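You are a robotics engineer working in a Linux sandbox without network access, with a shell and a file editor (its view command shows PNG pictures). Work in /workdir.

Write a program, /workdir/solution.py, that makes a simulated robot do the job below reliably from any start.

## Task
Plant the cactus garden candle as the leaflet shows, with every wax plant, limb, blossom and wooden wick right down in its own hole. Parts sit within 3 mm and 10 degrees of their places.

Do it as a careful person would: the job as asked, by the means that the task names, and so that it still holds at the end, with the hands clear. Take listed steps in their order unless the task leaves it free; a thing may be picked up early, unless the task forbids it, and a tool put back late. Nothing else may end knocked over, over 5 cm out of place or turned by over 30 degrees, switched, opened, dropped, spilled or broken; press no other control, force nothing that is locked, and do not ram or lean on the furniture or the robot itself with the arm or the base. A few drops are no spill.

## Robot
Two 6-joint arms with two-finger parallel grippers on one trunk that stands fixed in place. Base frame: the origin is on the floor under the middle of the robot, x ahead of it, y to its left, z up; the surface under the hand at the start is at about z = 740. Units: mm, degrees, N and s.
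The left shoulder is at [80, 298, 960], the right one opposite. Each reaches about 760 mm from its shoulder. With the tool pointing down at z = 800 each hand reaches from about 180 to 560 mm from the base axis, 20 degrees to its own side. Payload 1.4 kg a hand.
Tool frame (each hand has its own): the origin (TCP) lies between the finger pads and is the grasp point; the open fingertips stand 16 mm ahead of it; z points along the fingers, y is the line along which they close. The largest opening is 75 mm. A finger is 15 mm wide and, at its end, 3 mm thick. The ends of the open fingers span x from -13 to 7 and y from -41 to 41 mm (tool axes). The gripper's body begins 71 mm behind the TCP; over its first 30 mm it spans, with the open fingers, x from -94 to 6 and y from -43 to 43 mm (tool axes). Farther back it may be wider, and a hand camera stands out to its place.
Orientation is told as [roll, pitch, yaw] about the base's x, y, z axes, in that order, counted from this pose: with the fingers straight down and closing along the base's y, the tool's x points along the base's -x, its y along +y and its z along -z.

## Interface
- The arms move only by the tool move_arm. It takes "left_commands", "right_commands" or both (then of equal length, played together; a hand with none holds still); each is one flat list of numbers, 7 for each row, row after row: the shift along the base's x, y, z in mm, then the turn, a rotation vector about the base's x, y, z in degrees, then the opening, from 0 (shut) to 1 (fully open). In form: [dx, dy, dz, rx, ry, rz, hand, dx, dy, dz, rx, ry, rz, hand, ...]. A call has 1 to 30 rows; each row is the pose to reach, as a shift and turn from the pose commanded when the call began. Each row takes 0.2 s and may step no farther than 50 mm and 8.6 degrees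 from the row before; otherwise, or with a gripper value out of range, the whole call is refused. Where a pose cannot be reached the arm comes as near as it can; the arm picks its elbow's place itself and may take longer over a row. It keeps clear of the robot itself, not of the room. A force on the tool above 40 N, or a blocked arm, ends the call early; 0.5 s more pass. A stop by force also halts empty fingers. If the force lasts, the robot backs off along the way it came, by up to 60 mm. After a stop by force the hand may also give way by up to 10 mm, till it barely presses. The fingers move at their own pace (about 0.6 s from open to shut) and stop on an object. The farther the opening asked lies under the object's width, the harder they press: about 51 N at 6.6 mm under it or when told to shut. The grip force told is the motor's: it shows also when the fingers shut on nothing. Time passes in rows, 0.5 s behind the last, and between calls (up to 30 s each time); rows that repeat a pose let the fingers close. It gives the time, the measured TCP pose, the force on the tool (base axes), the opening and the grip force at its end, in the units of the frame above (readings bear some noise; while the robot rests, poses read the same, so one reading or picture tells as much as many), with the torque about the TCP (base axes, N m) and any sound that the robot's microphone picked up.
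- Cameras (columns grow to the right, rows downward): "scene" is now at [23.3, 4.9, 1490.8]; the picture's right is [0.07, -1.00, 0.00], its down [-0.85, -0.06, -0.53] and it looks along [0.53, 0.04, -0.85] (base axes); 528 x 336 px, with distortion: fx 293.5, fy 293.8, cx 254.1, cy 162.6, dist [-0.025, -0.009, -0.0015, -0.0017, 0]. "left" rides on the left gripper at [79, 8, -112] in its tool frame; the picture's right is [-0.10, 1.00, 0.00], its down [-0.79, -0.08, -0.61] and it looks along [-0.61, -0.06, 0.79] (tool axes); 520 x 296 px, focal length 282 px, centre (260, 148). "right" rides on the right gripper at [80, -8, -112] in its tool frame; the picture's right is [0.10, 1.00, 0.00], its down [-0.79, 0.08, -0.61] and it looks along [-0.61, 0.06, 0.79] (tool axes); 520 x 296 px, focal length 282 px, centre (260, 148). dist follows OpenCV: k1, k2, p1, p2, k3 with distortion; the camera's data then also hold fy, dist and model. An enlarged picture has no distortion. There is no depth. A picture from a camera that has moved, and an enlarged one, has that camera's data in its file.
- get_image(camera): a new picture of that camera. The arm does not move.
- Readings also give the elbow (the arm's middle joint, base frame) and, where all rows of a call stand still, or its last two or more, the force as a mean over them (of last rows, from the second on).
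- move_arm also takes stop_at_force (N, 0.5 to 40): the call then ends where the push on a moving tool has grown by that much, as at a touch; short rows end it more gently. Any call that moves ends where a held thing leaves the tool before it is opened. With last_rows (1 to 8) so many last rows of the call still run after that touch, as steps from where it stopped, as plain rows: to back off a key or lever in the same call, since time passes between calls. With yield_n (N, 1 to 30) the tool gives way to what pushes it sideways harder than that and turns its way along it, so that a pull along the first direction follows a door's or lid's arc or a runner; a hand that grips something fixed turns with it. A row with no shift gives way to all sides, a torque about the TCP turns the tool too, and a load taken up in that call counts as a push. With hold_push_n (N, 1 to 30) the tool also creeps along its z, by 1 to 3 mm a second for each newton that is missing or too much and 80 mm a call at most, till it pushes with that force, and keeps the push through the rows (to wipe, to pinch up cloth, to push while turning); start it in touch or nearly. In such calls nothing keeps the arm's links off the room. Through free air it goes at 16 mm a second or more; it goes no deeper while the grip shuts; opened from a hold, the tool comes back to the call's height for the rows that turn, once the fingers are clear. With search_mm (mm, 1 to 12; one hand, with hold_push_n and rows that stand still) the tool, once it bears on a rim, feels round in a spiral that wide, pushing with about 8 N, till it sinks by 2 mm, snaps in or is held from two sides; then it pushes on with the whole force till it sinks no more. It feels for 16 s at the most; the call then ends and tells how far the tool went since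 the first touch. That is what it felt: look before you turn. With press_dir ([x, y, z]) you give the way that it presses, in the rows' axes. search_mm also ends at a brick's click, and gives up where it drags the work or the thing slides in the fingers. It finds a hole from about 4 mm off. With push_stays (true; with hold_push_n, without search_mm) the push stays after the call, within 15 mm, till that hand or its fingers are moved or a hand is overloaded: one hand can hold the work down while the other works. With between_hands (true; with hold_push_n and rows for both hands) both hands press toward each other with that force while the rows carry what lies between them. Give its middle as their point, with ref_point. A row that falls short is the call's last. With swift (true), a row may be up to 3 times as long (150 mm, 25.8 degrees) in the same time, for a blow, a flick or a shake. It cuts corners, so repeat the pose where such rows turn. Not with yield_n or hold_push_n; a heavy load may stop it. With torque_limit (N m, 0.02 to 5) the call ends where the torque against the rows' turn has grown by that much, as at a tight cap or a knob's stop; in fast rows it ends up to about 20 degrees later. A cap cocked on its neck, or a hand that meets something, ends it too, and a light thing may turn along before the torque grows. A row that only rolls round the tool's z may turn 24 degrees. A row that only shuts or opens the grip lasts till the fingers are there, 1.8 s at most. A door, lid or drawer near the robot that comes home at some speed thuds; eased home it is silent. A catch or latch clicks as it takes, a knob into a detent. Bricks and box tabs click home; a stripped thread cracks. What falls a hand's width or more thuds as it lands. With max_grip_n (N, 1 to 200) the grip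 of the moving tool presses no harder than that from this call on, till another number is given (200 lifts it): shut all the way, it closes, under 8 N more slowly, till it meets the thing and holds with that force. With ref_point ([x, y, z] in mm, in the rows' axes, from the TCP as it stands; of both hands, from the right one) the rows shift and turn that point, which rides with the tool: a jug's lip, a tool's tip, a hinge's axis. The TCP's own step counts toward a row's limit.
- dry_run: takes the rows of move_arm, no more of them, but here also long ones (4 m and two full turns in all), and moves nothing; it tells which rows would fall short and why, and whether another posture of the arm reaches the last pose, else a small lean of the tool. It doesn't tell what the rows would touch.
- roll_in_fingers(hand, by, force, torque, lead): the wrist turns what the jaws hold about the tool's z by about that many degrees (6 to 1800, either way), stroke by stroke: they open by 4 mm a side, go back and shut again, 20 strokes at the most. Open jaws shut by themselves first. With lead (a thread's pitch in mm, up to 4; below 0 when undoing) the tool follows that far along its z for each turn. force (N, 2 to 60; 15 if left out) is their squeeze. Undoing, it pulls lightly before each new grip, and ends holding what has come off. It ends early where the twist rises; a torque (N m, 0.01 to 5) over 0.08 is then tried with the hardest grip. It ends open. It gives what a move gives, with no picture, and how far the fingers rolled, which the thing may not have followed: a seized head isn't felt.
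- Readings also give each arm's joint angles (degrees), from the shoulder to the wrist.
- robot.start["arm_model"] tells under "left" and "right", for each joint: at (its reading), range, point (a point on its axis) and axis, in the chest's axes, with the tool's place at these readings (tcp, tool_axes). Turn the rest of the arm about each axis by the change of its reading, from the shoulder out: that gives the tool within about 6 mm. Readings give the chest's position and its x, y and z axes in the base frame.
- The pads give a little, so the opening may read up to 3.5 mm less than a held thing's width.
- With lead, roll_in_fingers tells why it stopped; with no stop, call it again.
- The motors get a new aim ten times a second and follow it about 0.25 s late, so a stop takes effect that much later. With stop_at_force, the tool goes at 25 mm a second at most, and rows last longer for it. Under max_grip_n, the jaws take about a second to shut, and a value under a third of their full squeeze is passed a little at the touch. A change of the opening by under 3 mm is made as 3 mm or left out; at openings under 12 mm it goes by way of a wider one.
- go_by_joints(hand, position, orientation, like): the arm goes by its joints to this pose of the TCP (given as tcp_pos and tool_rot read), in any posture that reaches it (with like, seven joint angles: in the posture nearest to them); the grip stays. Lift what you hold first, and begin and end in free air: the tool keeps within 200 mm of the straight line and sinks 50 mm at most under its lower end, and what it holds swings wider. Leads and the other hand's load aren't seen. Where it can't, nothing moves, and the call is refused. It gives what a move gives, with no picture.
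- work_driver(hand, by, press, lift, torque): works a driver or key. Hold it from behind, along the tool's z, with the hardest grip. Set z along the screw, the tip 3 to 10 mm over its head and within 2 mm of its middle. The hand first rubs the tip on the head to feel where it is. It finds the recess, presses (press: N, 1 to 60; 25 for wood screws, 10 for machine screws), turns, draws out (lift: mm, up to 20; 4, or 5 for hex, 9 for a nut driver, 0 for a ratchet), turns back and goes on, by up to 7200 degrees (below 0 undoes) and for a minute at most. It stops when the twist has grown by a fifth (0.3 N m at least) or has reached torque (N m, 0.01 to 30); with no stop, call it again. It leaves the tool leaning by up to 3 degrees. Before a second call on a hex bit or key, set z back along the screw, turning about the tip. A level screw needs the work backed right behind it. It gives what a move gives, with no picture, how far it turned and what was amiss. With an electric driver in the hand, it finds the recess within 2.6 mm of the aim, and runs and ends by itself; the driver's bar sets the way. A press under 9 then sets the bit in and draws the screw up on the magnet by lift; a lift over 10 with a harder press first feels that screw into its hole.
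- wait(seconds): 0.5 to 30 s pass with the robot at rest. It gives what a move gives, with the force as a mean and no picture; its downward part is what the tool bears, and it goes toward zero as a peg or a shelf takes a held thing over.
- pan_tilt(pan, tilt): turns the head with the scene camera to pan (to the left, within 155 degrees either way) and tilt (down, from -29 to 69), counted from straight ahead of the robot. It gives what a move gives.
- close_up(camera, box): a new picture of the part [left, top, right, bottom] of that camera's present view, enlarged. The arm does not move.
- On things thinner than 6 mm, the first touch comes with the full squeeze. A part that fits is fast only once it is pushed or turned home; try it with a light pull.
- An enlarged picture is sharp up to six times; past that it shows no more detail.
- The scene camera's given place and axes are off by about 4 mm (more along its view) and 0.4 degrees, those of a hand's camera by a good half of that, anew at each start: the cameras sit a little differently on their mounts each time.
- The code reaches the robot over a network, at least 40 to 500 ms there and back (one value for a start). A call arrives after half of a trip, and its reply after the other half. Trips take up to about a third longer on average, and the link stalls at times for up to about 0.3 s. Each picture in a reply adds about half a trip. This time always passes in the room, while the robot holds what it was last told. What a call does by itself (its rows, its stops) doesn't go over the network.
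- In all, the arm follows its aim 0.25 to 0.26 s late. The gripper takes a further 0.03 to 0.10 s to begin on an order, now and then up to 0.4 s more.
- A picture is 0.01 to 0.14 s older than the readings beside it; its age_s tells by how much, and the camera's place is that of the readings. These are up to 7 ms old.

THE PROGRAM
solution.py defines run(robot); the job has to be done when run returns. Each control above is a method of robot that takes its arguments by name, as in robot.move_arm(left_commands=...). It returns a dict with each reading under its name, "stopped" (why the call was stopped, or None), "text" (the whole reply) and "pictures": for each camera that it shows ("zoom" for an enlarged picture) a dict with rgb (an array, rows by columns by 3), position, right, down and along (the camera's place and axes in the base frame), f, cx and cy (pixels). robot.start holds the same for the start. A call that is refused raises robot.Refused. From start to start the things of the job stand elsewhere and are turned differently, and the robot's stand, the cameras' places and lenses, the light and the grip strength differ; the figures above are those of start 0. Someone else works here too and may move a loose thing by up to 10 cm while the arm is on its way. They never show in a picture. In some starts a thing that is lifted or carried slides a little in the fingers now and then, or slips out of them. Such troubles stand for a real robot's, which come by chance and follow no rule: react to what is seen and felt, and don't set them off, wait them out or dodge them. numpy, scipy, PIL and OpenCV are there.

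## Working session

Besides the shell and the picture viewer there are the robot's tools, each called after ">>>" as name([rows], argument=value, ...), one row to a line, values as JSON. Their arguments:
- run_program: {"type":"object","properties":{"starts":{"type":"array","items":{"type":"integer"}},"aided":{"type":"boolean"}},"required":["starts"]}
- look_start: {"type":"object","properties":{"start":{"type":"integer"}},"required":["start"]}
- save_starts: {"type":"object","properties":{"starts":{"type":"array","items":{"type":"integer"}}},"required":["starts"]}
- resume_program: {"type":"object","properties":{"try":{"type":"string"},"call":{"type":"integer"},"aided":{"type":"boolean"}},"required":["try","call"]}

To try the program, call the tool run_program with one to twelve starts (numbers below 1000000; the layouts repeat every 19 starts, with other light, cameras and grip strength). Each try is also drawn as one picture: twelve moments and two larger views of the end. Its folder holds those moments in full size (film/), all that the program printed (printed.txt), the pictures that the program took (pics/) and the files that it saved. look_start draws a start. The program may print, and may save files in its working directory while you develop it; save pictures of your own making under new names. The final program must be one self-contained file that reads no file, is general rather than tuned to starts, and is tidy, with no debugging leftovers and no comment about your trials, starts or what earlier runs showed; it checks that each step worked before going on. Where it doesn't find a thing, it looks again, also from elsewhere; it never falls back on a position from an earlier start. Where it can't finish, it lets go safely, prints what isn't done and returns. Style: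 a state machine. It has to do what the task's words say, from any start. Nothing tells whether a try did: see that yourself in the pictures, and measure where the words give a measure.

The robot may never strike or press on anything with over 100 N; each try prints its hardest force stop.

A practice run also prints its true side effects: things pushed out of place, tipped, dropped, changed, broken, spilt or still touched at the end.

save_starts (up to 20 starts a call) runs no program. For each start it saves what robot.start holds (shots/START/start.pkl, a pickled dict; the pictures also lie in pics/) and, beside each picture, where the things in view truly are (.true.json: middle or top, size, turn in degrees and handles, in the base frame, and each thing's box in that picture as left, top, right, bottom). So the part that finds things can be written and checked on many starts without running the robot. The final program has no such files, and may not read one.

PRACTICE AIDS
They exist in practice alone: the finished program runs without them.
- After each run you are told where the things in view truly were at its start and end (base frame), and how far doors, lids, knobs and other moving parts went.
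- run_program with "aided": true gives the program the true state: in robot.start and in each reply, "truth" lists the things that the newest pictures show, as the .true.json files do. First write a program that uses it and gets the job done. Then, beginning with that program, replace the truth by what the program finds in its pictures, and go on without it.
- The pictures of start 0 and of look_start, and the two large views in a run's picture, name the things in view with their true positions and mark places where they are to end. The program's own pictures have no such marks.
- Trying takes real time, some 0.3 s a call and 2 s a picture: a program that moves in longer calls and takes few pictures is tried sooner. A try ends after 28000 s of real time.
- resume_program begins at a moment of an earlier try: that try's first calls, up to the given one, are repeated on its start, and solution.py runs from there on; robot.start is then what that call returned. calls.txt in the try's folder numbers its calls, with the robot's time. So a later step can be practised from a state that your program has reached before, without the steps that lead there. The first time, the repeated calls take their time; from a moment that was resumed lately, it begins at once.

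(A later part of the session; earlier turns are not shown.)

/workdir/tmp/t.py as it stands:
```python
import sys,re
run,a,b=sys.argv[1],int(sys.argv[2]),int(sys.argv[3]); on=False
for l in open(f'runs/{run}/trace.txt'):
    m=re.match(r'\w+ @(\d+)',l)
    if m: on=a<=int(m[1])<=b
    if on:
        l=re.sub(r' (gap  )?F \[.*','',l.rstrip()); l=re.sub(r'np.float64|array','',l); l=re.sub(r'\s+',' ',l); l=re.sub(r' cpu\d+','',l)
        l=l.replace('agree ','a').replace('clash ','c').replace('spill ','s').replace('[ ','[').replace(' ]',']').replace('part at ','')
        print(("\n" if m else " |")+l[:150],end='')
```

>>> run_program(starts=[127,136,137,138,139,140,141,142])

```text
start 127: the program ran to its end; ended at 1656 s after 1375 calls; force stops 0; side effects: none; picture: runs/068_start127/film.png
truly, at the start (base frame, mm): large barrel cactus middle [544.0, 169.0, 772.0], turned -83.0 degrees; tall cactus trunk middle [647.0, 256.0, 762.0], turned 142.0 degrees; small barrel cactus middle [652.0, 370.0, 767.0], turned 65.0 degrees; large cactus pad middle [603.0, -220.0, 785.0], turned 0.0 degrees; cactus arm middle [414.0, -259.0, 757.0], turned -1.0 degrees; cactus arm middle [606.0, -251.0, 769.0], turned -81.0 degrees; small cactus pad middle [508.0, 175.0, 774.0], turned -90.0 degrees; small cactus pad middle [508.0, 250.0, 774.0], turned -90.0 degrees; pink blossom middle [461.0, 281.0, 760.0], turned 62.0 degrees; yellow blossom middle [440.0, -153.0, 760.0], turned -171.0 degrees; orange blossom middle [439.0, -314.0, 760.0], turned 93.0 degrees; purple rosette middle [486.0, -402.0, 763.0], turned 0.0 degrees; green rosette middle [378.0, -58.0, 762.0], turned 11.0 degrees; red rosette middle [459.0, 116.0, 763.0], turned 112.0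 degrees; blue rosette middle [372.0, 83.0, 762.0], turned -32.0 degrees; white rosette middle [363.0, -289.0, 762.0], turned -22.0 degrees
truly, at the end (base frame, mm): large barrel cactus middle [589.0, 78.0, 797.0], turned -31.0 degrees; tall cactus trunk middle [593.0, -15.0, 822.0], turned -88.0 degrees; small barrel cactus middle [530.0, 0.0, 792.0], turned 25.0 degrees; large cactus pad middle [593.0, -114.0, 805.0], turned -89.0 degrees; cactus arm middle [594.0, -47.0, 848.0], turned 56.0 degrees; cactus arm middle [592.0, 17.0, 836.0], turned -84.0 degrees; small cactus pad middle [593.0, -132.0, 847.0], turned -89.0 degrees; small cactus pad middle [592.0, -96.0, 847.0], turned 91.0 degrees; pink blossom middle [589.0, 77.0, 823.0], turned 143.0 degrees; yellow blossom middle [593.0, -16.0, 872.0], turned -160.0 degrees; orange blossom middle [530.0, 0.0, 813.0], turned 120.0 degrees; purple rosette middle [529.0, 92.0, 788.0], turned 30.0 degrees; green rosette middle [529.0, 48.0, 787.0], turned 35.0 degrees; red rosette middle [529.0, -48.0, 788.0], turned 90.0 degrees; blue rosette middle [529.0, -91.0, 787.0], turned -64.0 degrees; white rosette middle [529.0, -134.0, 787.0], turned 86.0 degrees
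green large barrel pick it is not seen before the fingers @ 245
pink blossom pick it is not seen before the fingers @ 1174
planted 18 missing [] real 1621 cpu 160 mem 448

start 136: the program ran to its end; ended at 1716 s after 1340 calls; force stops 0; side effects: none; picture: runs/068_start136/film.png
truly, at the start (base frame, mm): large barrel cactus middle [760.0, 214.0, 763.0], turned 134.0 degrees; tall cactus trunk middle [560.0, 291.0, 763.0], turned 51.0 degrees; small barrel cactus middle [798.0, 313.0, 756.0], turned -163.0 degrees; large cactus pad middle [653.0, -220.0, 785.0], turned 0.0 degrees; cactus arm middle [500.0, -359.0, 769.0], turned -113.0 degrees; cactus arm middle [490.0, -150.0, 769.0], turned 168.0 degrees; small cactus pad middle [558.0, 175.0, 774.0], turned -90.0 degrees; small cactus pad middle [558.0, 250.0, 774.0], turned -90.0 degrees; pink blossom middle [525.0, 249.0, 760.0], turned -128.0 degrees; yellow blossom middle [601.0, -209.0, 760.0], turned -59.0 degrees; purple rosette middle [415.0, -199.0, 763.0], turned 35.0 degrees; green rosette middle [702.0, 388.0, 753.0], turned 60.0 degrees; red rosette middle [394.0, 170.0, 763.0], turned -71.0 degrees; blue rosette middle [555.0, 376.0, 762.0], turned 178.0 degrees; white rosette middle [396.0, 38.0, 762.0], turned 111.0 degrees; wooden wick middle [463.0, -295.0, 769.0], turned -90.0 degrees
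truly, at the end (base frame, mm): large barrel cactus middle [639.0, 78.0, 797.0], turned -48.0 degrees; tall cactus trunk middle [643.0, -15.0, 822.0], turned -89.0 degrees; small barrel cactus middle [807.0, 331.0, 756.0], turned 173.0 degrees; large cactus pad middle [643.0, -114.0, 805.0], turned -89.0 degrees; cactus arm middle [644.0, -47.0, 848.0], turned -78.0 degrees; cactus arm middle [643.0, 17.0, 836.0], turned 149.0 degrees; small cactus pad middle [643.0, -132.0, 847.0], turned -88.0 degrees; small cactus pad middle [643.0, -96.0, 847.0], turned 90.0 degrees; pink blossom middle [639.0, 78.0, 823.0], turned -135.0 degrees; yellow blossom middle [643.0, -15.0, 872.0], turned -40.0 degrees; orange blossom middle [612.0, -277.0, 760.0], turned 66.0 degrees; purple rosette middle [579.0, 92.0, 788.0], turned 52.0 degrees; green rosette middle [579.0, 48.0, 787.0], turned 13.0 degrees; red rosette middle [579.0, -48.0, 788.0], turned -108.0 degrees; blue rosette middle [579.0, -91.0, 787.0], turned 156.0 degrees; white rosette middle [579.0, -134.0, 787.0], turned 102.0 degrees
teal small barrel pick the fingers have not closed on it @ 606
planted 16 missing ['teal small barrel', 'orange blossom'] real 1638 cpu 193 mem 489

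start 137: the program ran to its end; ended at 2168 s after 1453 calls; force stops 0; side effects: none; picture: runs/068_start137/film.png
truly, at the start (base frame, mm): large barrel cactus middle [553.0, 130.0, 777.0], turned -90.0 degrees; tall cactus trunk middle [518.0, 215.0, 764.0], turned 147.0 degrees; small barrel cactus middle [516.0, 338.0, 758.0], turned -34.0 degrees; large cactus pad middle [553.0, -270.0, 785.0], turned 0.0 degrees; cactus arm middle [600.0, -455.0, 769.0], turned -128.0 degrees; cactus arm middle [400.0, -415.0, 769.0], turned 53.0 degrees; small cactus pad middle [458.0, 125.0, 774.0], turned -90.0 degrees; small cactus pad middle [458.0, 200.0, 774.0], turned -90.0 degrees; pink blossom middle [434.0, 274.0, 760.0], turned 167.0 degrees; yellow blossom middle [486.0, -292.0, 760.0], turned 16.0 degrees; orange blossom middle [421.0, -363.0, 760.0], turned -57.0 degrees; purple rosette middle [363.0, -136.0, 763.0], turned -170.0 degrees; green rosette middle [323.0, 55.0, 762.0], turned -62.0 degrees; blue rosette middle [306.0, 161.0, 762.0], turned 180.0 degrees; white rosette middle [618.0, -314.0, 753.0], turned -156.0 degrees; wooden wick middle [363.0, -345.0, 769.0], turned -90.0 degrees
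truly, at the end (base frame, mm): large barrel cactus middle [539.0, 28.0, 797.0], turned -101.0 degrees; tall cactus trunk middle [543.0, -65.0, 822.0], turned -90.0 degrees; small barrel cactus middle [481.0, -50.0, 792.0], turned -75.0 degrees; large cactus pad middle [543.0, -164.0, 805.0], turned -90.0 degrees; cactus arm middle [544.0, -98.0, 848.0], turned -48.0 degrees; cactus arm middle [543.0, -34.0, 836.0], turned 28.0 degrees; small cactus pad middle [543.0, -146.0, 847.0], turned 90.0 degrees; small cactus pad middle [543.0, -182.0, 847.0], turned -90.0 degrees; pink blossom middle [539.0, 28.0, 823.0], turned 136.0 degrees; yellow blossom middle [543.0, -65.0, 872.0], turned 47.0 degrees; orange blossom middle [480.0, -51.0, 813.0], turned 8.0 degrees; purple rosette middle [479.0, 42.0, 788.0], turned -158.0 degrees; green rosette middle [479.0, -2.0, 787.0], turned 7.0 degrees; red rosette middle [479.0, -98.0, 788.0], turned -68.0 degrees; blue rosette middle [479.0, -141.0, 787.0], turned 128.0 degrees; white rosette middle [479.0, -184.0, 787.0], turned -68.0 degrees
white pale rosette pick it is not seen before the fingers @ 854
planted 18 missing [] real 2045 cpu 163 mem 444

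start 138: the program ran to its end; ended at 2488 s after 1578 calls; force stops 0; side effects: none; picture: runs/068_start138/film.png
truly, at the start (base frame, mm): large barrel cactus middle [603.0, 280.0, 777.0], turned -90.0 degrees; tall cactus trunk middle [603.0, 355.0, 802.0], turned 0.0 degrees; small barrel cactus middle [697.0, 529.0, 758.0], turned 91.0 degrees; large cactus pad middle [603.0, -120.0, 785.0], turned 0.0 degrees; cactus arm middle [518.0, -219.0, 769.0], turned 130.0 degrees; cactus arm middle [660.0, -158.0, 769.0], turned 102.0 degrees; small cactus pad middle [508.0, 275.0, 774.0], turned -90.0 degrees; yellow blossom middle [439.0, -78.0, 760.0], turned -12.0 degrees; orange blossom middle [515.0, -167.0, 760.0], turned 11.0 degrees; purple rosette middle [547.0, -284.0, 763.0], turned 151.0 degrees; green rosette middle [411.0, 95.0, 762.0], turned -33.0 degrees; red rosette middle [521.0, 484.0, 754.0], turned 134.0 degrees; blue rosette middle [417.0, 318.0, 762.0], turned 18.0 degrees; white rosette middle [383.0, -151.0, 762.0], turned -122.0 degrees; wooden wick middle [413.0, -195.0, 769.0], turned -90.0 degrees; wooden wick middle [413.0, -270.0, 769.0], turned -90.0 degrees
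truly, at the end (base frame, mm): large barrel cactus middle [589.0, 178.0, 797.0], turned -120.0 degrees; tall cactus trunk middle [593.0, 85.0, 822.0], turned -89.0 degrees; small barrel cactus middle [531.0, 100.0, 792.0], turned 41.0 degrees; large cactus pad middle [593.0, -14.0, 805.0], turned 90.0 degrees; cactus arm middle [593.0, 117.0, 836.0], turned 152.0 degrees; cactus arm middle [594.0, 53.0, 848.0], turned 111.0 degrees; small cactus pad middle [593.0, 5.0, 848.0], turned 90.0 degrees; small cactus pad middle [593.0, -32.0, 847.0], turned -90.0 degrees; pink blossom middle [589.0, 178.0, 823.0], turned 150.0 degrees; yellow blossom middle [594.0, 85.0, 872.0], turned 11.0 degrees; orange blossom middle [531.0, 100.0, 813.0], turned -28.0 degrees; purple rosette middle [529.0, 192.0, 788.0], turned 170.0 degrees; green rosette middle [529.0, 148.0, 787.0], turned -26.0 degrees; red rosette middle [529.0, 52.0, 788.0], turned 107.0 degrees; blue rosette middle [529.0, 9.0, 787.0], turned -40.0 degrees; white rosette middle [529.0, -34.0, 787.0], turned -118.0 degrees
planted 18 missing [] real 2295 cpu 194 mem 453

start 139: the program ran to its end; ended at 2532 s after 1953 calls; force stops 0; side effects: none; picture: runs/068_start139/film.png
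truly, at the start (base frame, mm): large barrel cactus middle [653.0, 280.0, 777.0], turned -90.0 degrees; tall cactus trunk middle [436.0, 388.0, 765.0], turned -61.0 degrees; small barrel cactus middle [588.0, 411.0, 767.0], turned 107.0 degrees; large cactus pad middle [653.0, -120.0, 785.0], turned 0.0 degrees; cactus arm middle [484.0, -163.0, 769.0], turned -142.0 degrees; cactus arm middle [436.0, -100.0, 769.0], turned -159.0 degrees; small cactus pad middle [558.0, 275.0, 774.0], turned -90.0 degrees; small cactus pad middle [558.0, 350.0, 774.0], turned -90.0 degrees; pink blossom middle [510.0, 457.0, 760.0], turned 21.0 degrees; yellow blossom middle [495.0, -34.0, 760.0], turned -38.0 degrees; orange blossom middle [504.0, -212.0, 760.0], turned -66.0 degrees; purple rosette middle [703.0, -298.0, 763.0], turned 67.0 degrees; green rosette middle [394.0, 199.0, 762.0], turned 27.0 degrees; red rosette middle [486.0, 220.0, 763.0], turned -141.0 degrees; blue rosette middle [485.0, 457.0, 760.0], turned -173.0 degrees; white rosette middle [398.0, -259.0, 762.0], turned -142.0 degrees
truly, at the end (base frame, mm): large barrel cactus middle [639.0, 178.0, 797.0], turned -107.0 degrees; tall cactus trunk middle [643.0, 85.0, 822.0], turned -92.0 degrees; small barrel cactus middle [581.0, 100.0, 792.0], turned 83.0 degrees; large cactus pad middle [643.0, -14.0, 805.0], turned -92.0 degrees; cactus arm middle [644.0, 117.0, 836.0], turned -145.0 degrees; cactus arm middle [642.0, 53.0, 848.0], turned -159.0 degrees; small cactus pad middle [642.0, -32.0, 847.0], turned -94.0 degrees; small cactus pad middle [644.0, 4.0, 847.0], turned 87.0 degrees; pink blossom middle [638.0, 177.0, 823.0], turned 127.0 degrees; yellow blossom middle [643.0, 85.0, 872.0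], turned -10.0 degrees; orange blossom middle [581.0, 100.0, 813.0], turned -55.0 degrees; purple rosette middle [579.0, 192.0, 788.0], turned 69.0 degrees; green rosette middle [579.0, 148.0, 787.0], turned 25.0 degrees; red rosette middle [579.0, 52.0, 788.0], turned -150.0 degrees; blue rosette middle [579.0, 9.0, 787.0], turned 65.0 degrees; white rosette middle [398.0, -259.0, 762.0], turned -142.0 degrees
brown wick insert it has not gone into its hole @ 525
brown wick insert it has not gone into its hole @ 545
white pale rosette pick it is not seen before the fingers @ 1012
white pale rosette pick it is not seen before the fingers @ 1060
white pale rosette pick it is not seen before the fingers @ 1108
white pale rosette pick it is not seen before the fingers @ 1156
white pale rosette pick it is not seen before the fingers @ 1204
white pale rosette pick it is not seen before the fingers @ 1253
white pale rosette pick it is not seen before the fingers @ 1301
white pale rosette pick it is not seen before the fingers @ 1349
white pale rosette pick it is not seen before the fingers @ 1398
planted 17 missing ['white pale rosette'] real 2378 cpu 252 mem 468

start 140: the program ran to its end; ended at 1847 s after 1433 calls; force stops 0; side effects: none; picture: runs/068_start140/film.png
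truly, at the start (base frame, mm): large barrel cactus middle [553.0, 230.0, 777.0], turned -89.0 degrees; tall cactus trunk middle [520.0, 237.0, 792.0], turned -90.0 degrees; small barrel cactus middle [527.0, 424.0, 767.0], turned -114.0 degrees; large cactus pad middle [553.0, -170.0, 785.0], turned 0.0 degrees; cactus arm middle [421.0, -367.0, 769.0], turned 3.0 degrees; cactus arm middle [267.0, -271.0, 748.0], turned 90.0 degrees; small cactus pad middle [458.0, 225.0, 774.0], turned -90.0 degrees; small cactus pad middle [458.0, 300.0, 774.0], turned -90.0 degrees; pink blossom middle [417.0, 291.0, 760.0], turned -42.0 degrees; yellow blossom middle [417.0, -111.0, 760.0], turned -110.0 degrees; orange blossom middle [503.0, -214.0, 760.0], turned -92.0 degrees; purple rosette middle [631.0, -263.0, 751.0], turned -123.0 degrees; green rosette middle [377.0, -67.0, 762.0], turned -3.0 degrees; red rosette middle [367.0, 152.0, 763.0], turned 109.0 degrees; blue rosette middle [328.0, 299.0, 762.0], turned 78.0 degrees; white rosette middle [551.0, -351.0, 762.0], turned 163.0 degrees
truly, at the end (base frame, mm): large barrel cactus middle [538.0, 128.0, 797.0], turned -115.0 degrees; tall cactus trunk middle [543.0, 35.0, 822.0], turned -92.0 degrees; small barrel cactus middle [480.0, 50.0, 792.0], turned -163.0 degrees; large cactus pad middle [543.0, -64.0, 805.0], turned -89.0 degrees; cactus arm middle [544.0, 67.0, 836.0], turned -18.0 degrees; cactus arm middle [542.0, 3.0, 848.0], turned 111.0 degrees; small cactus pad middle [543.0, -82.0, 847.0], turned -87.0 degrees; small cactus pad middle [542.0, -46.0, 847.0], turned 91.0 degrees; pink blossom middle [538.0, 128.0, 823.0], turned -54.0 degrees; yellow blossom middle [543.0, 35.0, 872.0],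 turned -80.0 degrees; orange blossom middle [481.0, 50.0, 813.0], turned -65.0 degrees; purple rosette middle [478.0, 142.0, 788.0], turned -89.0 degrees; green rosette middle [479.0, 99.0, 787.0], turned 15.0 degrees; red rosette middle [479.0, 2.0, 788.0], turned -2.0 degrees; blue rosette middle [479.0, -41.0, 787.0], turned 48.0 degrees; white rosette middle [479.0, -83.0, 787.0], turned -159.0 degrees
planted 18 missing [] real 1881 cpu 198 mem 478

start 141: the program ran to its end; ended at 1987 s after 1572 calls; force stops 0; side effects: none; picture: runs/068_start141/film.png
truly, at the start (base frame, mm): large barrel cactus middle [693.0, 172.0, 763.0], turned 164.0 degrees; tall cactus trunk middle [363.0, 71.0, 762.0], turned 35.0 degrees; small barrel cactus middle [564.0, 207.0, 767.0], turned 12.0 degrees; large cactus pad middle [603.0, -220.0, 785.0], turned 0.0 degrees; cactus arm middle [593.0, -256.0, 769.0], turned 38.0 degrees; cactus arm middle [437.0, -416.0, 769.0], turned 116.0 degrees; small cactus pad middle [508.0, 175.0, 774.0], turned -90.0 degrees; small cactus pad middle [508.0, 250.0, 774.0], turned -90.0 degrees; pink blossom middle [473.0, 345.0, 760.0], turned 103.0 degrees; yellow blossom middle [450.0, -234.0, 760.0], turned -122.0 degrees; orange blossom middle [452.0, -286.0, 760.0], turned 171.0 degrees; purple rosette middle [649.0, -369.0, 763.0], turned -153.0 degrees; green rosette middle [634.0, 233.0, 760.0], turned -106.0 degrees; red rosette middle [443.0, 203.0, 763.0], turned 77.0 degrees; blue rosette middle [357.0, 236.0, 762.0], turned 30.0 degrees; white rosette middle [485.0, -413.0, 762.0], turned 11.0 degrees
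truly, at the end (base frame, mm): large barrel cactus middle [589.0, 78.0, 797.0], turned 114.0 degrees; tall cactus trunk middle [593.0, -15.0, 822.0], turned -91.0 degrees; small barrel cactus middle [531.0, 0.0, 792.0], turned -18.0 degrees; large cactus pad middle [593.0, -114.0, 805.0], turned -87.0 degrees; cactus arm middle [592.0, -47.0, 848.0], turned 67.0 degrees; cactus arm middle [593.0, 17.0, 836.0], turned 119.0 degrees; small cactus pad middle [594.0, -132.0, 847.0], turned -86.0 degrees; small cactus pad middle [592.0, -96.0, 847.0], turned 92.0 degrees; pink blossom middle [590.0, 78.0, 823.0], turned 73.0 degrees; yellow blossom middle [593.0, -15.0, 872.0], turned -123.0 degrees; orange blossom middle [531.0, 1.0, 813.0], turned -173.0 degrees; purple rosette middle [529.0, 92.0, 788.0], turned -113.0 degrees; green rosette middle [529.0, 48.0, 787.0], turned 87.0 degrees; red rosette middle [529.0, -48.0, 788.0], turned 51.0 degrees; blue rosette middle [529.0, -91.0, 787.0], turned -2.0 degrees; white rosette middle [529.0, -134.0, 787.0], turned 78.0 degrees
white pale rosette pick it is not seen before the fingers @ 929
white pale rosette pick it is not seen before the fingers @ 1025
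planted 18 missing [] real 1971 cpu 194 mem 458

start 142: the program ran to its end; ended at 1676 s after 1386 calls; force stops 0; side effects: none; picture: runs/068_start142/film.png
truly, at the start (base frame, mm): large barrel cactus middle [553.0, 180.0, 777.0], turned -90.0 degrees; tall cactus trunk middle [471.0, 376.0, 762.0], turned -56.0 degrees; large cactus pad middle [553.0, -220.0, 785.0], turned 0.0 degrees; cactus arm middle [557.0, -250.0, 769.0], turned 167.0 degrees; cactus arm middle [338.0, -392.0, 769.0], turned -11.0 degrees; small cactus pad middle [458.0, 175.0, 774.0], turned -90.0 degrees; small cactus pad middle [458.0, 250.0, 774.0], turned -90.0 degrees; pink blossom middle [411.0, 339.0, 760.0], turned -137.0 degrees; yellow blossom middle [498.0, -195.0, 760.0], turned 97.0 degrees; orange blossom middle [505.0, -289.0, 760.0], turned -120.0 degrees; purple rosette middle [404.0, -264.0, 763.0], turned -72.0 degrees; green rosette middle [301.0, 10.0, 762.0], turned 122.0 degrees; red rosette middle [315.0, 148.0, 763.0], turned -92.0 degrees; blue rosette middle [339.0, 64.0, 762.0], turned -47.0 degrees; white rosette middle [401.0, -208.0, 762.0], turned -94.0 degrees; wooden wick middle [363.0, -295.0, 769.0], turned -90.0 degrees
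truly, at the end (base frame, mm): large barrel cactus middle [539.0, 79.0, 797.0], turned -109.0 degrees; tall cactus trunk middle [543.0, -15.0, 822.0], turned -89.0 degrees; small barrel cactus middle [481.0, 0.0, 792.0], turned 145.0 degrees; large cactus pad middle [543.0, -114.0, 805.0], turned -89.0 degrees; cactus arm middle [542.0, 17.0, 836.0], turned 135.0 degrees; cactus arm middle [544.0, -47.0, 848.0], turned 72.0 degrees; small cactus pad middle [543.0, -132.0, 847.0], turned -87.0 degrees; small cactus pad middle [542.0, -96.0, 847.0], turned 91.0 degrees; pink blossom middle [539.0, 79.0, 823.0], turned -159.0 degrees; yellow blossom middle [543.0, -15.0, 872.0], turned 105.0 degrees; orange blossom middle [480.0, 0.0, 813.0], turned -86.0 degrees; purple rosette middle [479.0, 92.0, 788.0], turned -42.0 degrees; green rosette middle [479.0, 48.0, 787.0], turned 142.0 degrees; red rosette middle [479.0, -48.0, 788.0], turned -124.0 degrees; blue rosette middle [479.0, -91.0, 787.0], turned -65.0 degrees; white rosette middle [479.0, -134.0, 787.0], turned -13.0 degrees
planted 18 missing [] real 1714 cpu 163 mem 452
```

```bash
cd /workdir; python tmp/t.py 068_start139 960 1260 | cut -c1-420; grep -n "identify white" runs/068_start139/trace.txt | cut -c1-200 | head; echo; python tmp/t.py 068_start136 560 760 | cut -c1-520; grep -n "identify teal" runs/068_start136/trace.txt | cut -c1-200 | head
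```

```text
take_stock @961 t1251 | holes 12.0 shift 0.3
choose @969 t1263
take_stock @969 t1263 | holes 12.0 shift 0.3 | identify white [105. -40. 763.] [] | identify white [-80. -22. 761.] [('white pale rosette', ([-32. , 151.9, 757.]), ([-0., 0., 1.]), (0.82))]
choose @1003 t1300
pick @1003 t1300 white pale rosette left cost 5.6 lean 53 w 31 at [-32. 152. 757.] tilt 0 | l creep [-0.6 0.6 0.5] | refit#71 white pale rosette False FAR a0.00 c0.17 s0.00 moved [-3.1 21.9 2.9] [1.4 0.5 -0.5] l(2.0)[0. 0.] r(0.6)[0.1 1.] s(1.0)[-2.5 2.] | TROUBLE it is not seen before the fingers
recover @1012 t1315
take_stock @1013 t1316 | holes 12.0 shift 0.3 | identify white [-32. 152. 763.] [] | identify white [-81. -22. 761.] [('white pale rosette', ([-31.2, 150.4, 758.2]), ([-0.18, -0.16, 0.97]), (0.71))]
choose @1051 t1356
pick @1051 t1356 white pale rosette left cost 5.4 lean 38 w 31 at [-33. 152. 757.] tilt 0 | l creep [0.6 1.8 2.2] | refit#72 white pale rosette False a0.07 c0.29 s0.02 moved [-0.6 4.4 1.3] [-0.1 0.1 -0.2] l(2.0)[0.1 10.4] r(0.6)[0.5 1.3] s(1.0)[-4.4 1.8] | TROUBLE it is not seen before the fingers
recover @1060 t1371
take_stock @1061 t1372 | holes 12.0 shift 0.2 | identify white [-33. 152. 763.] [] | identify white [-80. -28. 761.] [('white pale rosette', ([-31.5, 150.7, 758.6]), ([-0.17, -0.19, 0.97]), (0.73))]
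choose @1099 t1414
pick @1099 t1414 white pale rosette left cost 7.3 lean 45 w 31 at [-33. 153. 757.] tilt 0 | l creep [0.1 0.8 0.5] | refit#73 white pale rosette False FAR a0.00 c0.12 s0.00 moved [0.2 22.2 4.3] [0.4 -0.3 0.8] l(2.0)[0. 0.] r(0.6)[0.3 0.9] s(1.0)[-2.1 1.] | TROUBLE it is not seen before the fingers
recover @1108 t1429
take_stock @1109 t1431 | holes 12.0 shift 0.3 | identify white [-33. 153. 763.] [] | identify white [-81. -23. 761.] [('white pale rosette', ([-25. , 156.8, 766.9]), ([-0.65, -0.4 , -0.64]), (0.76))]
choose @1147 t1472
pick @1147 t1472 white pale rosette left cost 14.6 lean 20 w 6 at [-25. 157. 767.] tilt 130 | l creep [-0.8 0.4 -0.2] | refit#74 white pale rosette False FAR a0.02 c0.04 s0.00 moved [8.2 17.1 3.] [-1.3 -0.1 1.2] l(2.0)[0. 0.] r(0.6)[0. 0.] s(1.0)[-1.9 -1.5] | TROUBLE it is not seen before the fingers
recover @1156 t1498
take_stock @1157 t1500 | holes 12.0 shift 0.2 | identify white [-29. 155. 763.] [] | identify white [-80. -22. 761.] [('white pale rosette', ([-32.2, 152.1, 757.]), ([-0., 0., 1.]), (0.83))]
choose @1195 t1541
pick @1195 t1541 white pale rosette left cost 5.1 lean 38 w 31 at [-32. 152. 757.] tilt 0 | l creep [1.9 -0.2 2.2] | refit#75 white pale rosette False FAR a0.08 c0.17 s0.05 moved [-2.1 11. 9.1] [0.9 0.4 -1.8] l(2.0)[-2.4 10.9] r(0.6)[-0.3 1.3] s(1.0)[-3.2 2.2] | TROUBLE it is not seen before the fingers
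recover @1204 t1555
take_stock @1205 t1557 | holes 12.0 shift 0.2 | identify white [-32. 152. 763.] [] | identify white [-81. -25. 761.] [('white pale rosette', ([-28.2, 152. , 757.]), ([-0., 0., 1.]), (0.82))]
choose @1244 t1598
pick @1244 t1598 white pale rosette left cost 9.4 lean 38 w 31 at [-28. 152. 757.] tilt 0 | l creep [1.4 1.2 3.2] | refit#76 white pale rosette False a0.06 c0.31 s0.02 moved [-0. 3.8 1.7] [-0.1 0.3 -0.] l(2.0)[-0.7 9.9] r(0.6)[1.2 1.6] s(1.0)[-2.5 0.4] | TROUBLE it is not seen before the fingers
recover @1253 t1611
take_stock @1254 t1612 | holes 12.0 shift 0.3 | identify white [-28. 152. 763.] [] | identify white [-80. -23. 761.] [('white pale rosette', ([-31.5, 149. , 759.3]), ([-0.17, -0.2 , 0.97]), (0.74))]
20:   identify white [-80. -22. 761.] [('white pale rosette', array([104.8, -40.5, 757. ]), array([-0.,  0.,  1.]), np.float64(0.67))]
410:   identify white [105. -40. 763.] []
411:   identify white [-80. -22. 761.] [('white pale rosette', array([-32. , 151.9, 757. ]), array([-0.,  0.,  1.]), np.float64(0.82))]
420:   identify white [-32. 152. 763.] []
421:   identify white [-81. -22. 761.] [('white pale rosette', array([-31.2, 150.4, 758.2]), array([-0.18, -0.16,  0.97]), np.float64(0.71))]
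430:   identify white [-33. 152. 763.] []
431:   identify white [-80. -28. 761.] [('white pale rosette', array([-31.5, 150.7, 758.6]), array([-0.17, -0.19,  0.97]), np.float64(0.73))]
440:   identify white [-33. 153. 763.] []
441:   identify white [-81. -23. 761.] [('white pale rosette', array([-25. , 156.8, 766.9]), array([-0.65, -0.4 , -0.64]), np.float64(0.76))]
450:   identify white [-29. 155. 763.] []


insert @569 t702 | r creep [0. 0. -1.2] | press 0.8 2.5 [0. 0.7 8.4] | press 0.8 4 [0.3 0.7 4.4] | press 1.5 0 [-0.3 0.3 -0.1] | press 0.5 0 [0.2 0.5 0.1] | refit#31 brown wick True a0.10 c0.00 s0.00 moved [0.4 0.1 -0.1] [-0. -0.5 -0.] l(0.4)[0. -0.] r(0.4)[-0. -0.] s(1.0)[-0.1 -0.]
release @579 t724 | refit#32 brown wick True a0.76 c0.00 s0.00 moved [0.3 0. 0.1] [0.1 0.4 0.4] l(0.3)[0.2 -0.2] r(0.4)[-0. 0.] s(1.0)[0.1 0.]
take_stock @585 t729 | holes 12.0 shift 0.2
choose @593 t741
pick @593 t741 teal small barrel left cost 31.4 lean 64 w 37 at [185. 338. 747.] tilt 33 | l creep [0.3 0.5 0.1] | refit#33 teal small barrel True a0.87 c0.00 s0.00 moved [-0.3 0.8 0.3] [0.8 0.1 -0.3] l(2.0)[-1.7 4.6] | l creep [-1.4 0.8 -3.4] | l creep [-1.4 0.2 -2.7] | l creep [-0.2 -0.6 -2.5] | closed left 0.0 13.3 | TROUBLE the fingers have not closed on it
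recover @606 t773
take_stock @607 t775 | holes 12.0 shift 0.2 | identify teal [186. 333. 756.] [('teal small barrel', ([190.9, 350.5, 747.2]), ([0.54, 0.13, 0.83]), (0.88))]
choose @623 t792
take_stock @623 t792 | holes 12.0 shift 0.2 | identify teal [197. 352. 756.] [('teal small barrel', ([190.3, 350.4, 747.3]), ([0.55, 0.13, 0.82]), (0.94))]
choose @636 t811
take_stock @636 t811 | holes 12.0 shift 0.2 | identify teal [196. 352. 756.] [('teal small barrel', ([190.3, 350.5, 747.3]), ([0.56, 0.13, 0.82]), (0.93))]
choose @646 t824
take_stock @646 t824 | holes 12.0 shift 0.2 | identify teal [196. 352. 756.] [('teal small barrel', ([190.1, 350.6, 747.4]), ([0.57, 0.13, 0.81]), (0.92))]
choose @657 t837
take_stock @657 t837 | holes 12.0 shift 0.2 | identify teal [196. 352. 756.] [('teal small barrel', ([190.6, 350.7, 747.1]), ([0.56, 0.13, 0.82]), (0.92))]
choose @668 t850
pick @668 t850 purple leafy rosette right cost 1.7 lean 45 w 31 at [-198. -179. 757.] tilt 0 | r creep [0.3 -0.7 0.5] | refit#34 purple leafy rosette True a0.89 c0.00 s0.00 moved [-0.3 0. 0.] [-0.3 0.9 0.] r(2.0)[0.6 0.] | r creep [-1.6 0.7 0.7] | r creep [-0.6 -1.2 -1.1] | r creep [0.9 0.8 0.2] | closed right 27.4 17.8 | withdraw True 33
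check_hold @680 t874 | closed right 27.4 17.5 | refit#35 purple leafy rosette True a0.50 c0.00 s0.00 moved [-0.4 0.1 0.4] [-0.6 1.7 -0.] r(0.4)[0. 0.1]
plan_on @682 t874
line_up @682 t874 cost 0.6 lean 48 to [-34. 112. 783.] | r creep [0.4 1.5 3.7] | refit#36 purple leafy rosette True a0.34 c0.01 s0.00 moved [-0.1 -0.2 -0.] [1.4 -1.7 0.] l(0.4)[0.1 0.] r(0.4)[0. -0.1] l(0.4)[0. 0.]
insert @692 t883 | r creep [0.3 -0.6 1.] | press 1.5 0 [-0.4 0.8 4.3] | press 1.5 0 [-0.5 0.5 -0.1] | press 0.5 0 [-0.3 0.9 0.1] | refit#37 purple leafy rosette True a0.17 c0.00 s0.00 moved [-0.1 0.4 0.4] [-1.2 1.3 -0.] l(0.3)[-0. -0.] r(0.4)[0. 0.1]
release @700 t893 | refit#38 purple leafy rosette True a0.92 c0.00 s0.00 moved [-0. -0. 0.6] [-1. -0.4 -0.1] l(0.3)[-0.2 -0.1] r(0.4)[-0.1 0.3]
take_stock @705 t898 | holes 12.0 shift 0.3
choose @713 t908
pick @713 t908 green plump rosette left cost 3.9 lean 45 w 31 at [89. 408. 749.] tilt 0 | l creep [-0. -1. 0.2] | refit#39 green plump rosette True a0.60 c0.00 s0.00 moved [0.2 0.5 0.1] [-0.3 0.5 -0.1] l(2.0)[2.1 2.] | l creep [-0.3 0.5 -0.9] | closed left 27.2 17.3 | withdraw True 29
check_hold @723 t928 | closed left 27.2 16.7 | refit#40 green plump rosette True a0.21 c0.01 s0.00 moved [-0.1 -0.3 0.2] [-0.9 1.6 0.] l(1.0)[-0.1 0.2]
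plan_on @725 t928
line_up @725 t928 cost 0.6 lean 47 to [-34. 68. 783.] | l creep [1.8 -1.1 2.3] | refit#41 green plump rosette True a0.25 c0.00 s0.00 moved [0.4 0. 0.1] [-1.8 -2.4 -0.] l(0.4)[0.1 0.1] r(0.4)[-0.1 -0.] r(0.4)[0.1 -0.]
insert @736 t940 | l creep [-0.4 0.6 -0.9] | press 1.5 0 [-0. 1. 4.3] | press 1.5 0 [-0.2 0.3 0.7] | press 0.5 0 [0.1 0.3 0.9] | refit#42 green plump rosette True a0.12 c0.00 s0.00 moved [0.1 -0.2 -0.4] [-0.2 -0.3 -0.] l(1.0)[-0. -0.3] r(0.3)[-0. -0.]
release @744 t950 | refit#43 green plump rosette True a0.80 c0.00 s0.00 moved [-0.1 0.1 0.2] [-0.8 -0.9 -0.1] l(0.4)[-0. -0.1] r(0.3)[0. 0.1]
take_stock @749 t954 | holes 12.0 shift 0.2
choose @757 t965
pick @757 t965 red rose right cost 1.0 lean 30 w 31 at [-219. 191. 757.] tilt 0 | r creep [-0.4 -2.6 -0.5] | refit#44 red rose True a0.89 c0.00 s0.00 moved [0. 0.1 0.1] [-0.7 0.1 0.] r(0.4)[0. 0.] | r creep [-1.3 -3.1 -2.8] | r creep [-0.7 0.4 -1.3] | r creep [0. 0.1 -1.] | closed right 28.2 17.1 | withdraw True 31
10:   identify teal [183. 331. 761.] [('teal small barrel', array([185.2, 337.8, 746.9]), array([ 0.06, -0.54,  0.84]), np.float64(0.97))]
211:   identify teal [186. 333. 756.] [('teal small barrel', array([190.9, 350.5, 747.2]), array([0.54, 0.13, 0.83]), np.float64(0.88))]
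215:   identify teal [197. 352. 756.] [('teal small barrel', array([190.3, 350.4, 747.3]), array([0.55, 0.13, 0.82]), np.float64(0.94))]
219:   identify teal [196. 352. 756.] [('teal small barrel', array([190.3, 350.5, 747.3]), array([0.56, 0.13, 0.82]), np.float64(0.93))]
223:   identify teal [196. 352. 756.] [('teal small barrel', array([190.1, 350.6, 747.4]), array([0.57, 0.13, 0.81]), np.float64(0.92))]
227:   identify teal [196. 352. 756.] [('teal small barrel', array([190.6, 350.7, 747.1]), array([0.56, 0.13, 0.82]), np.float64(0.92))]
```

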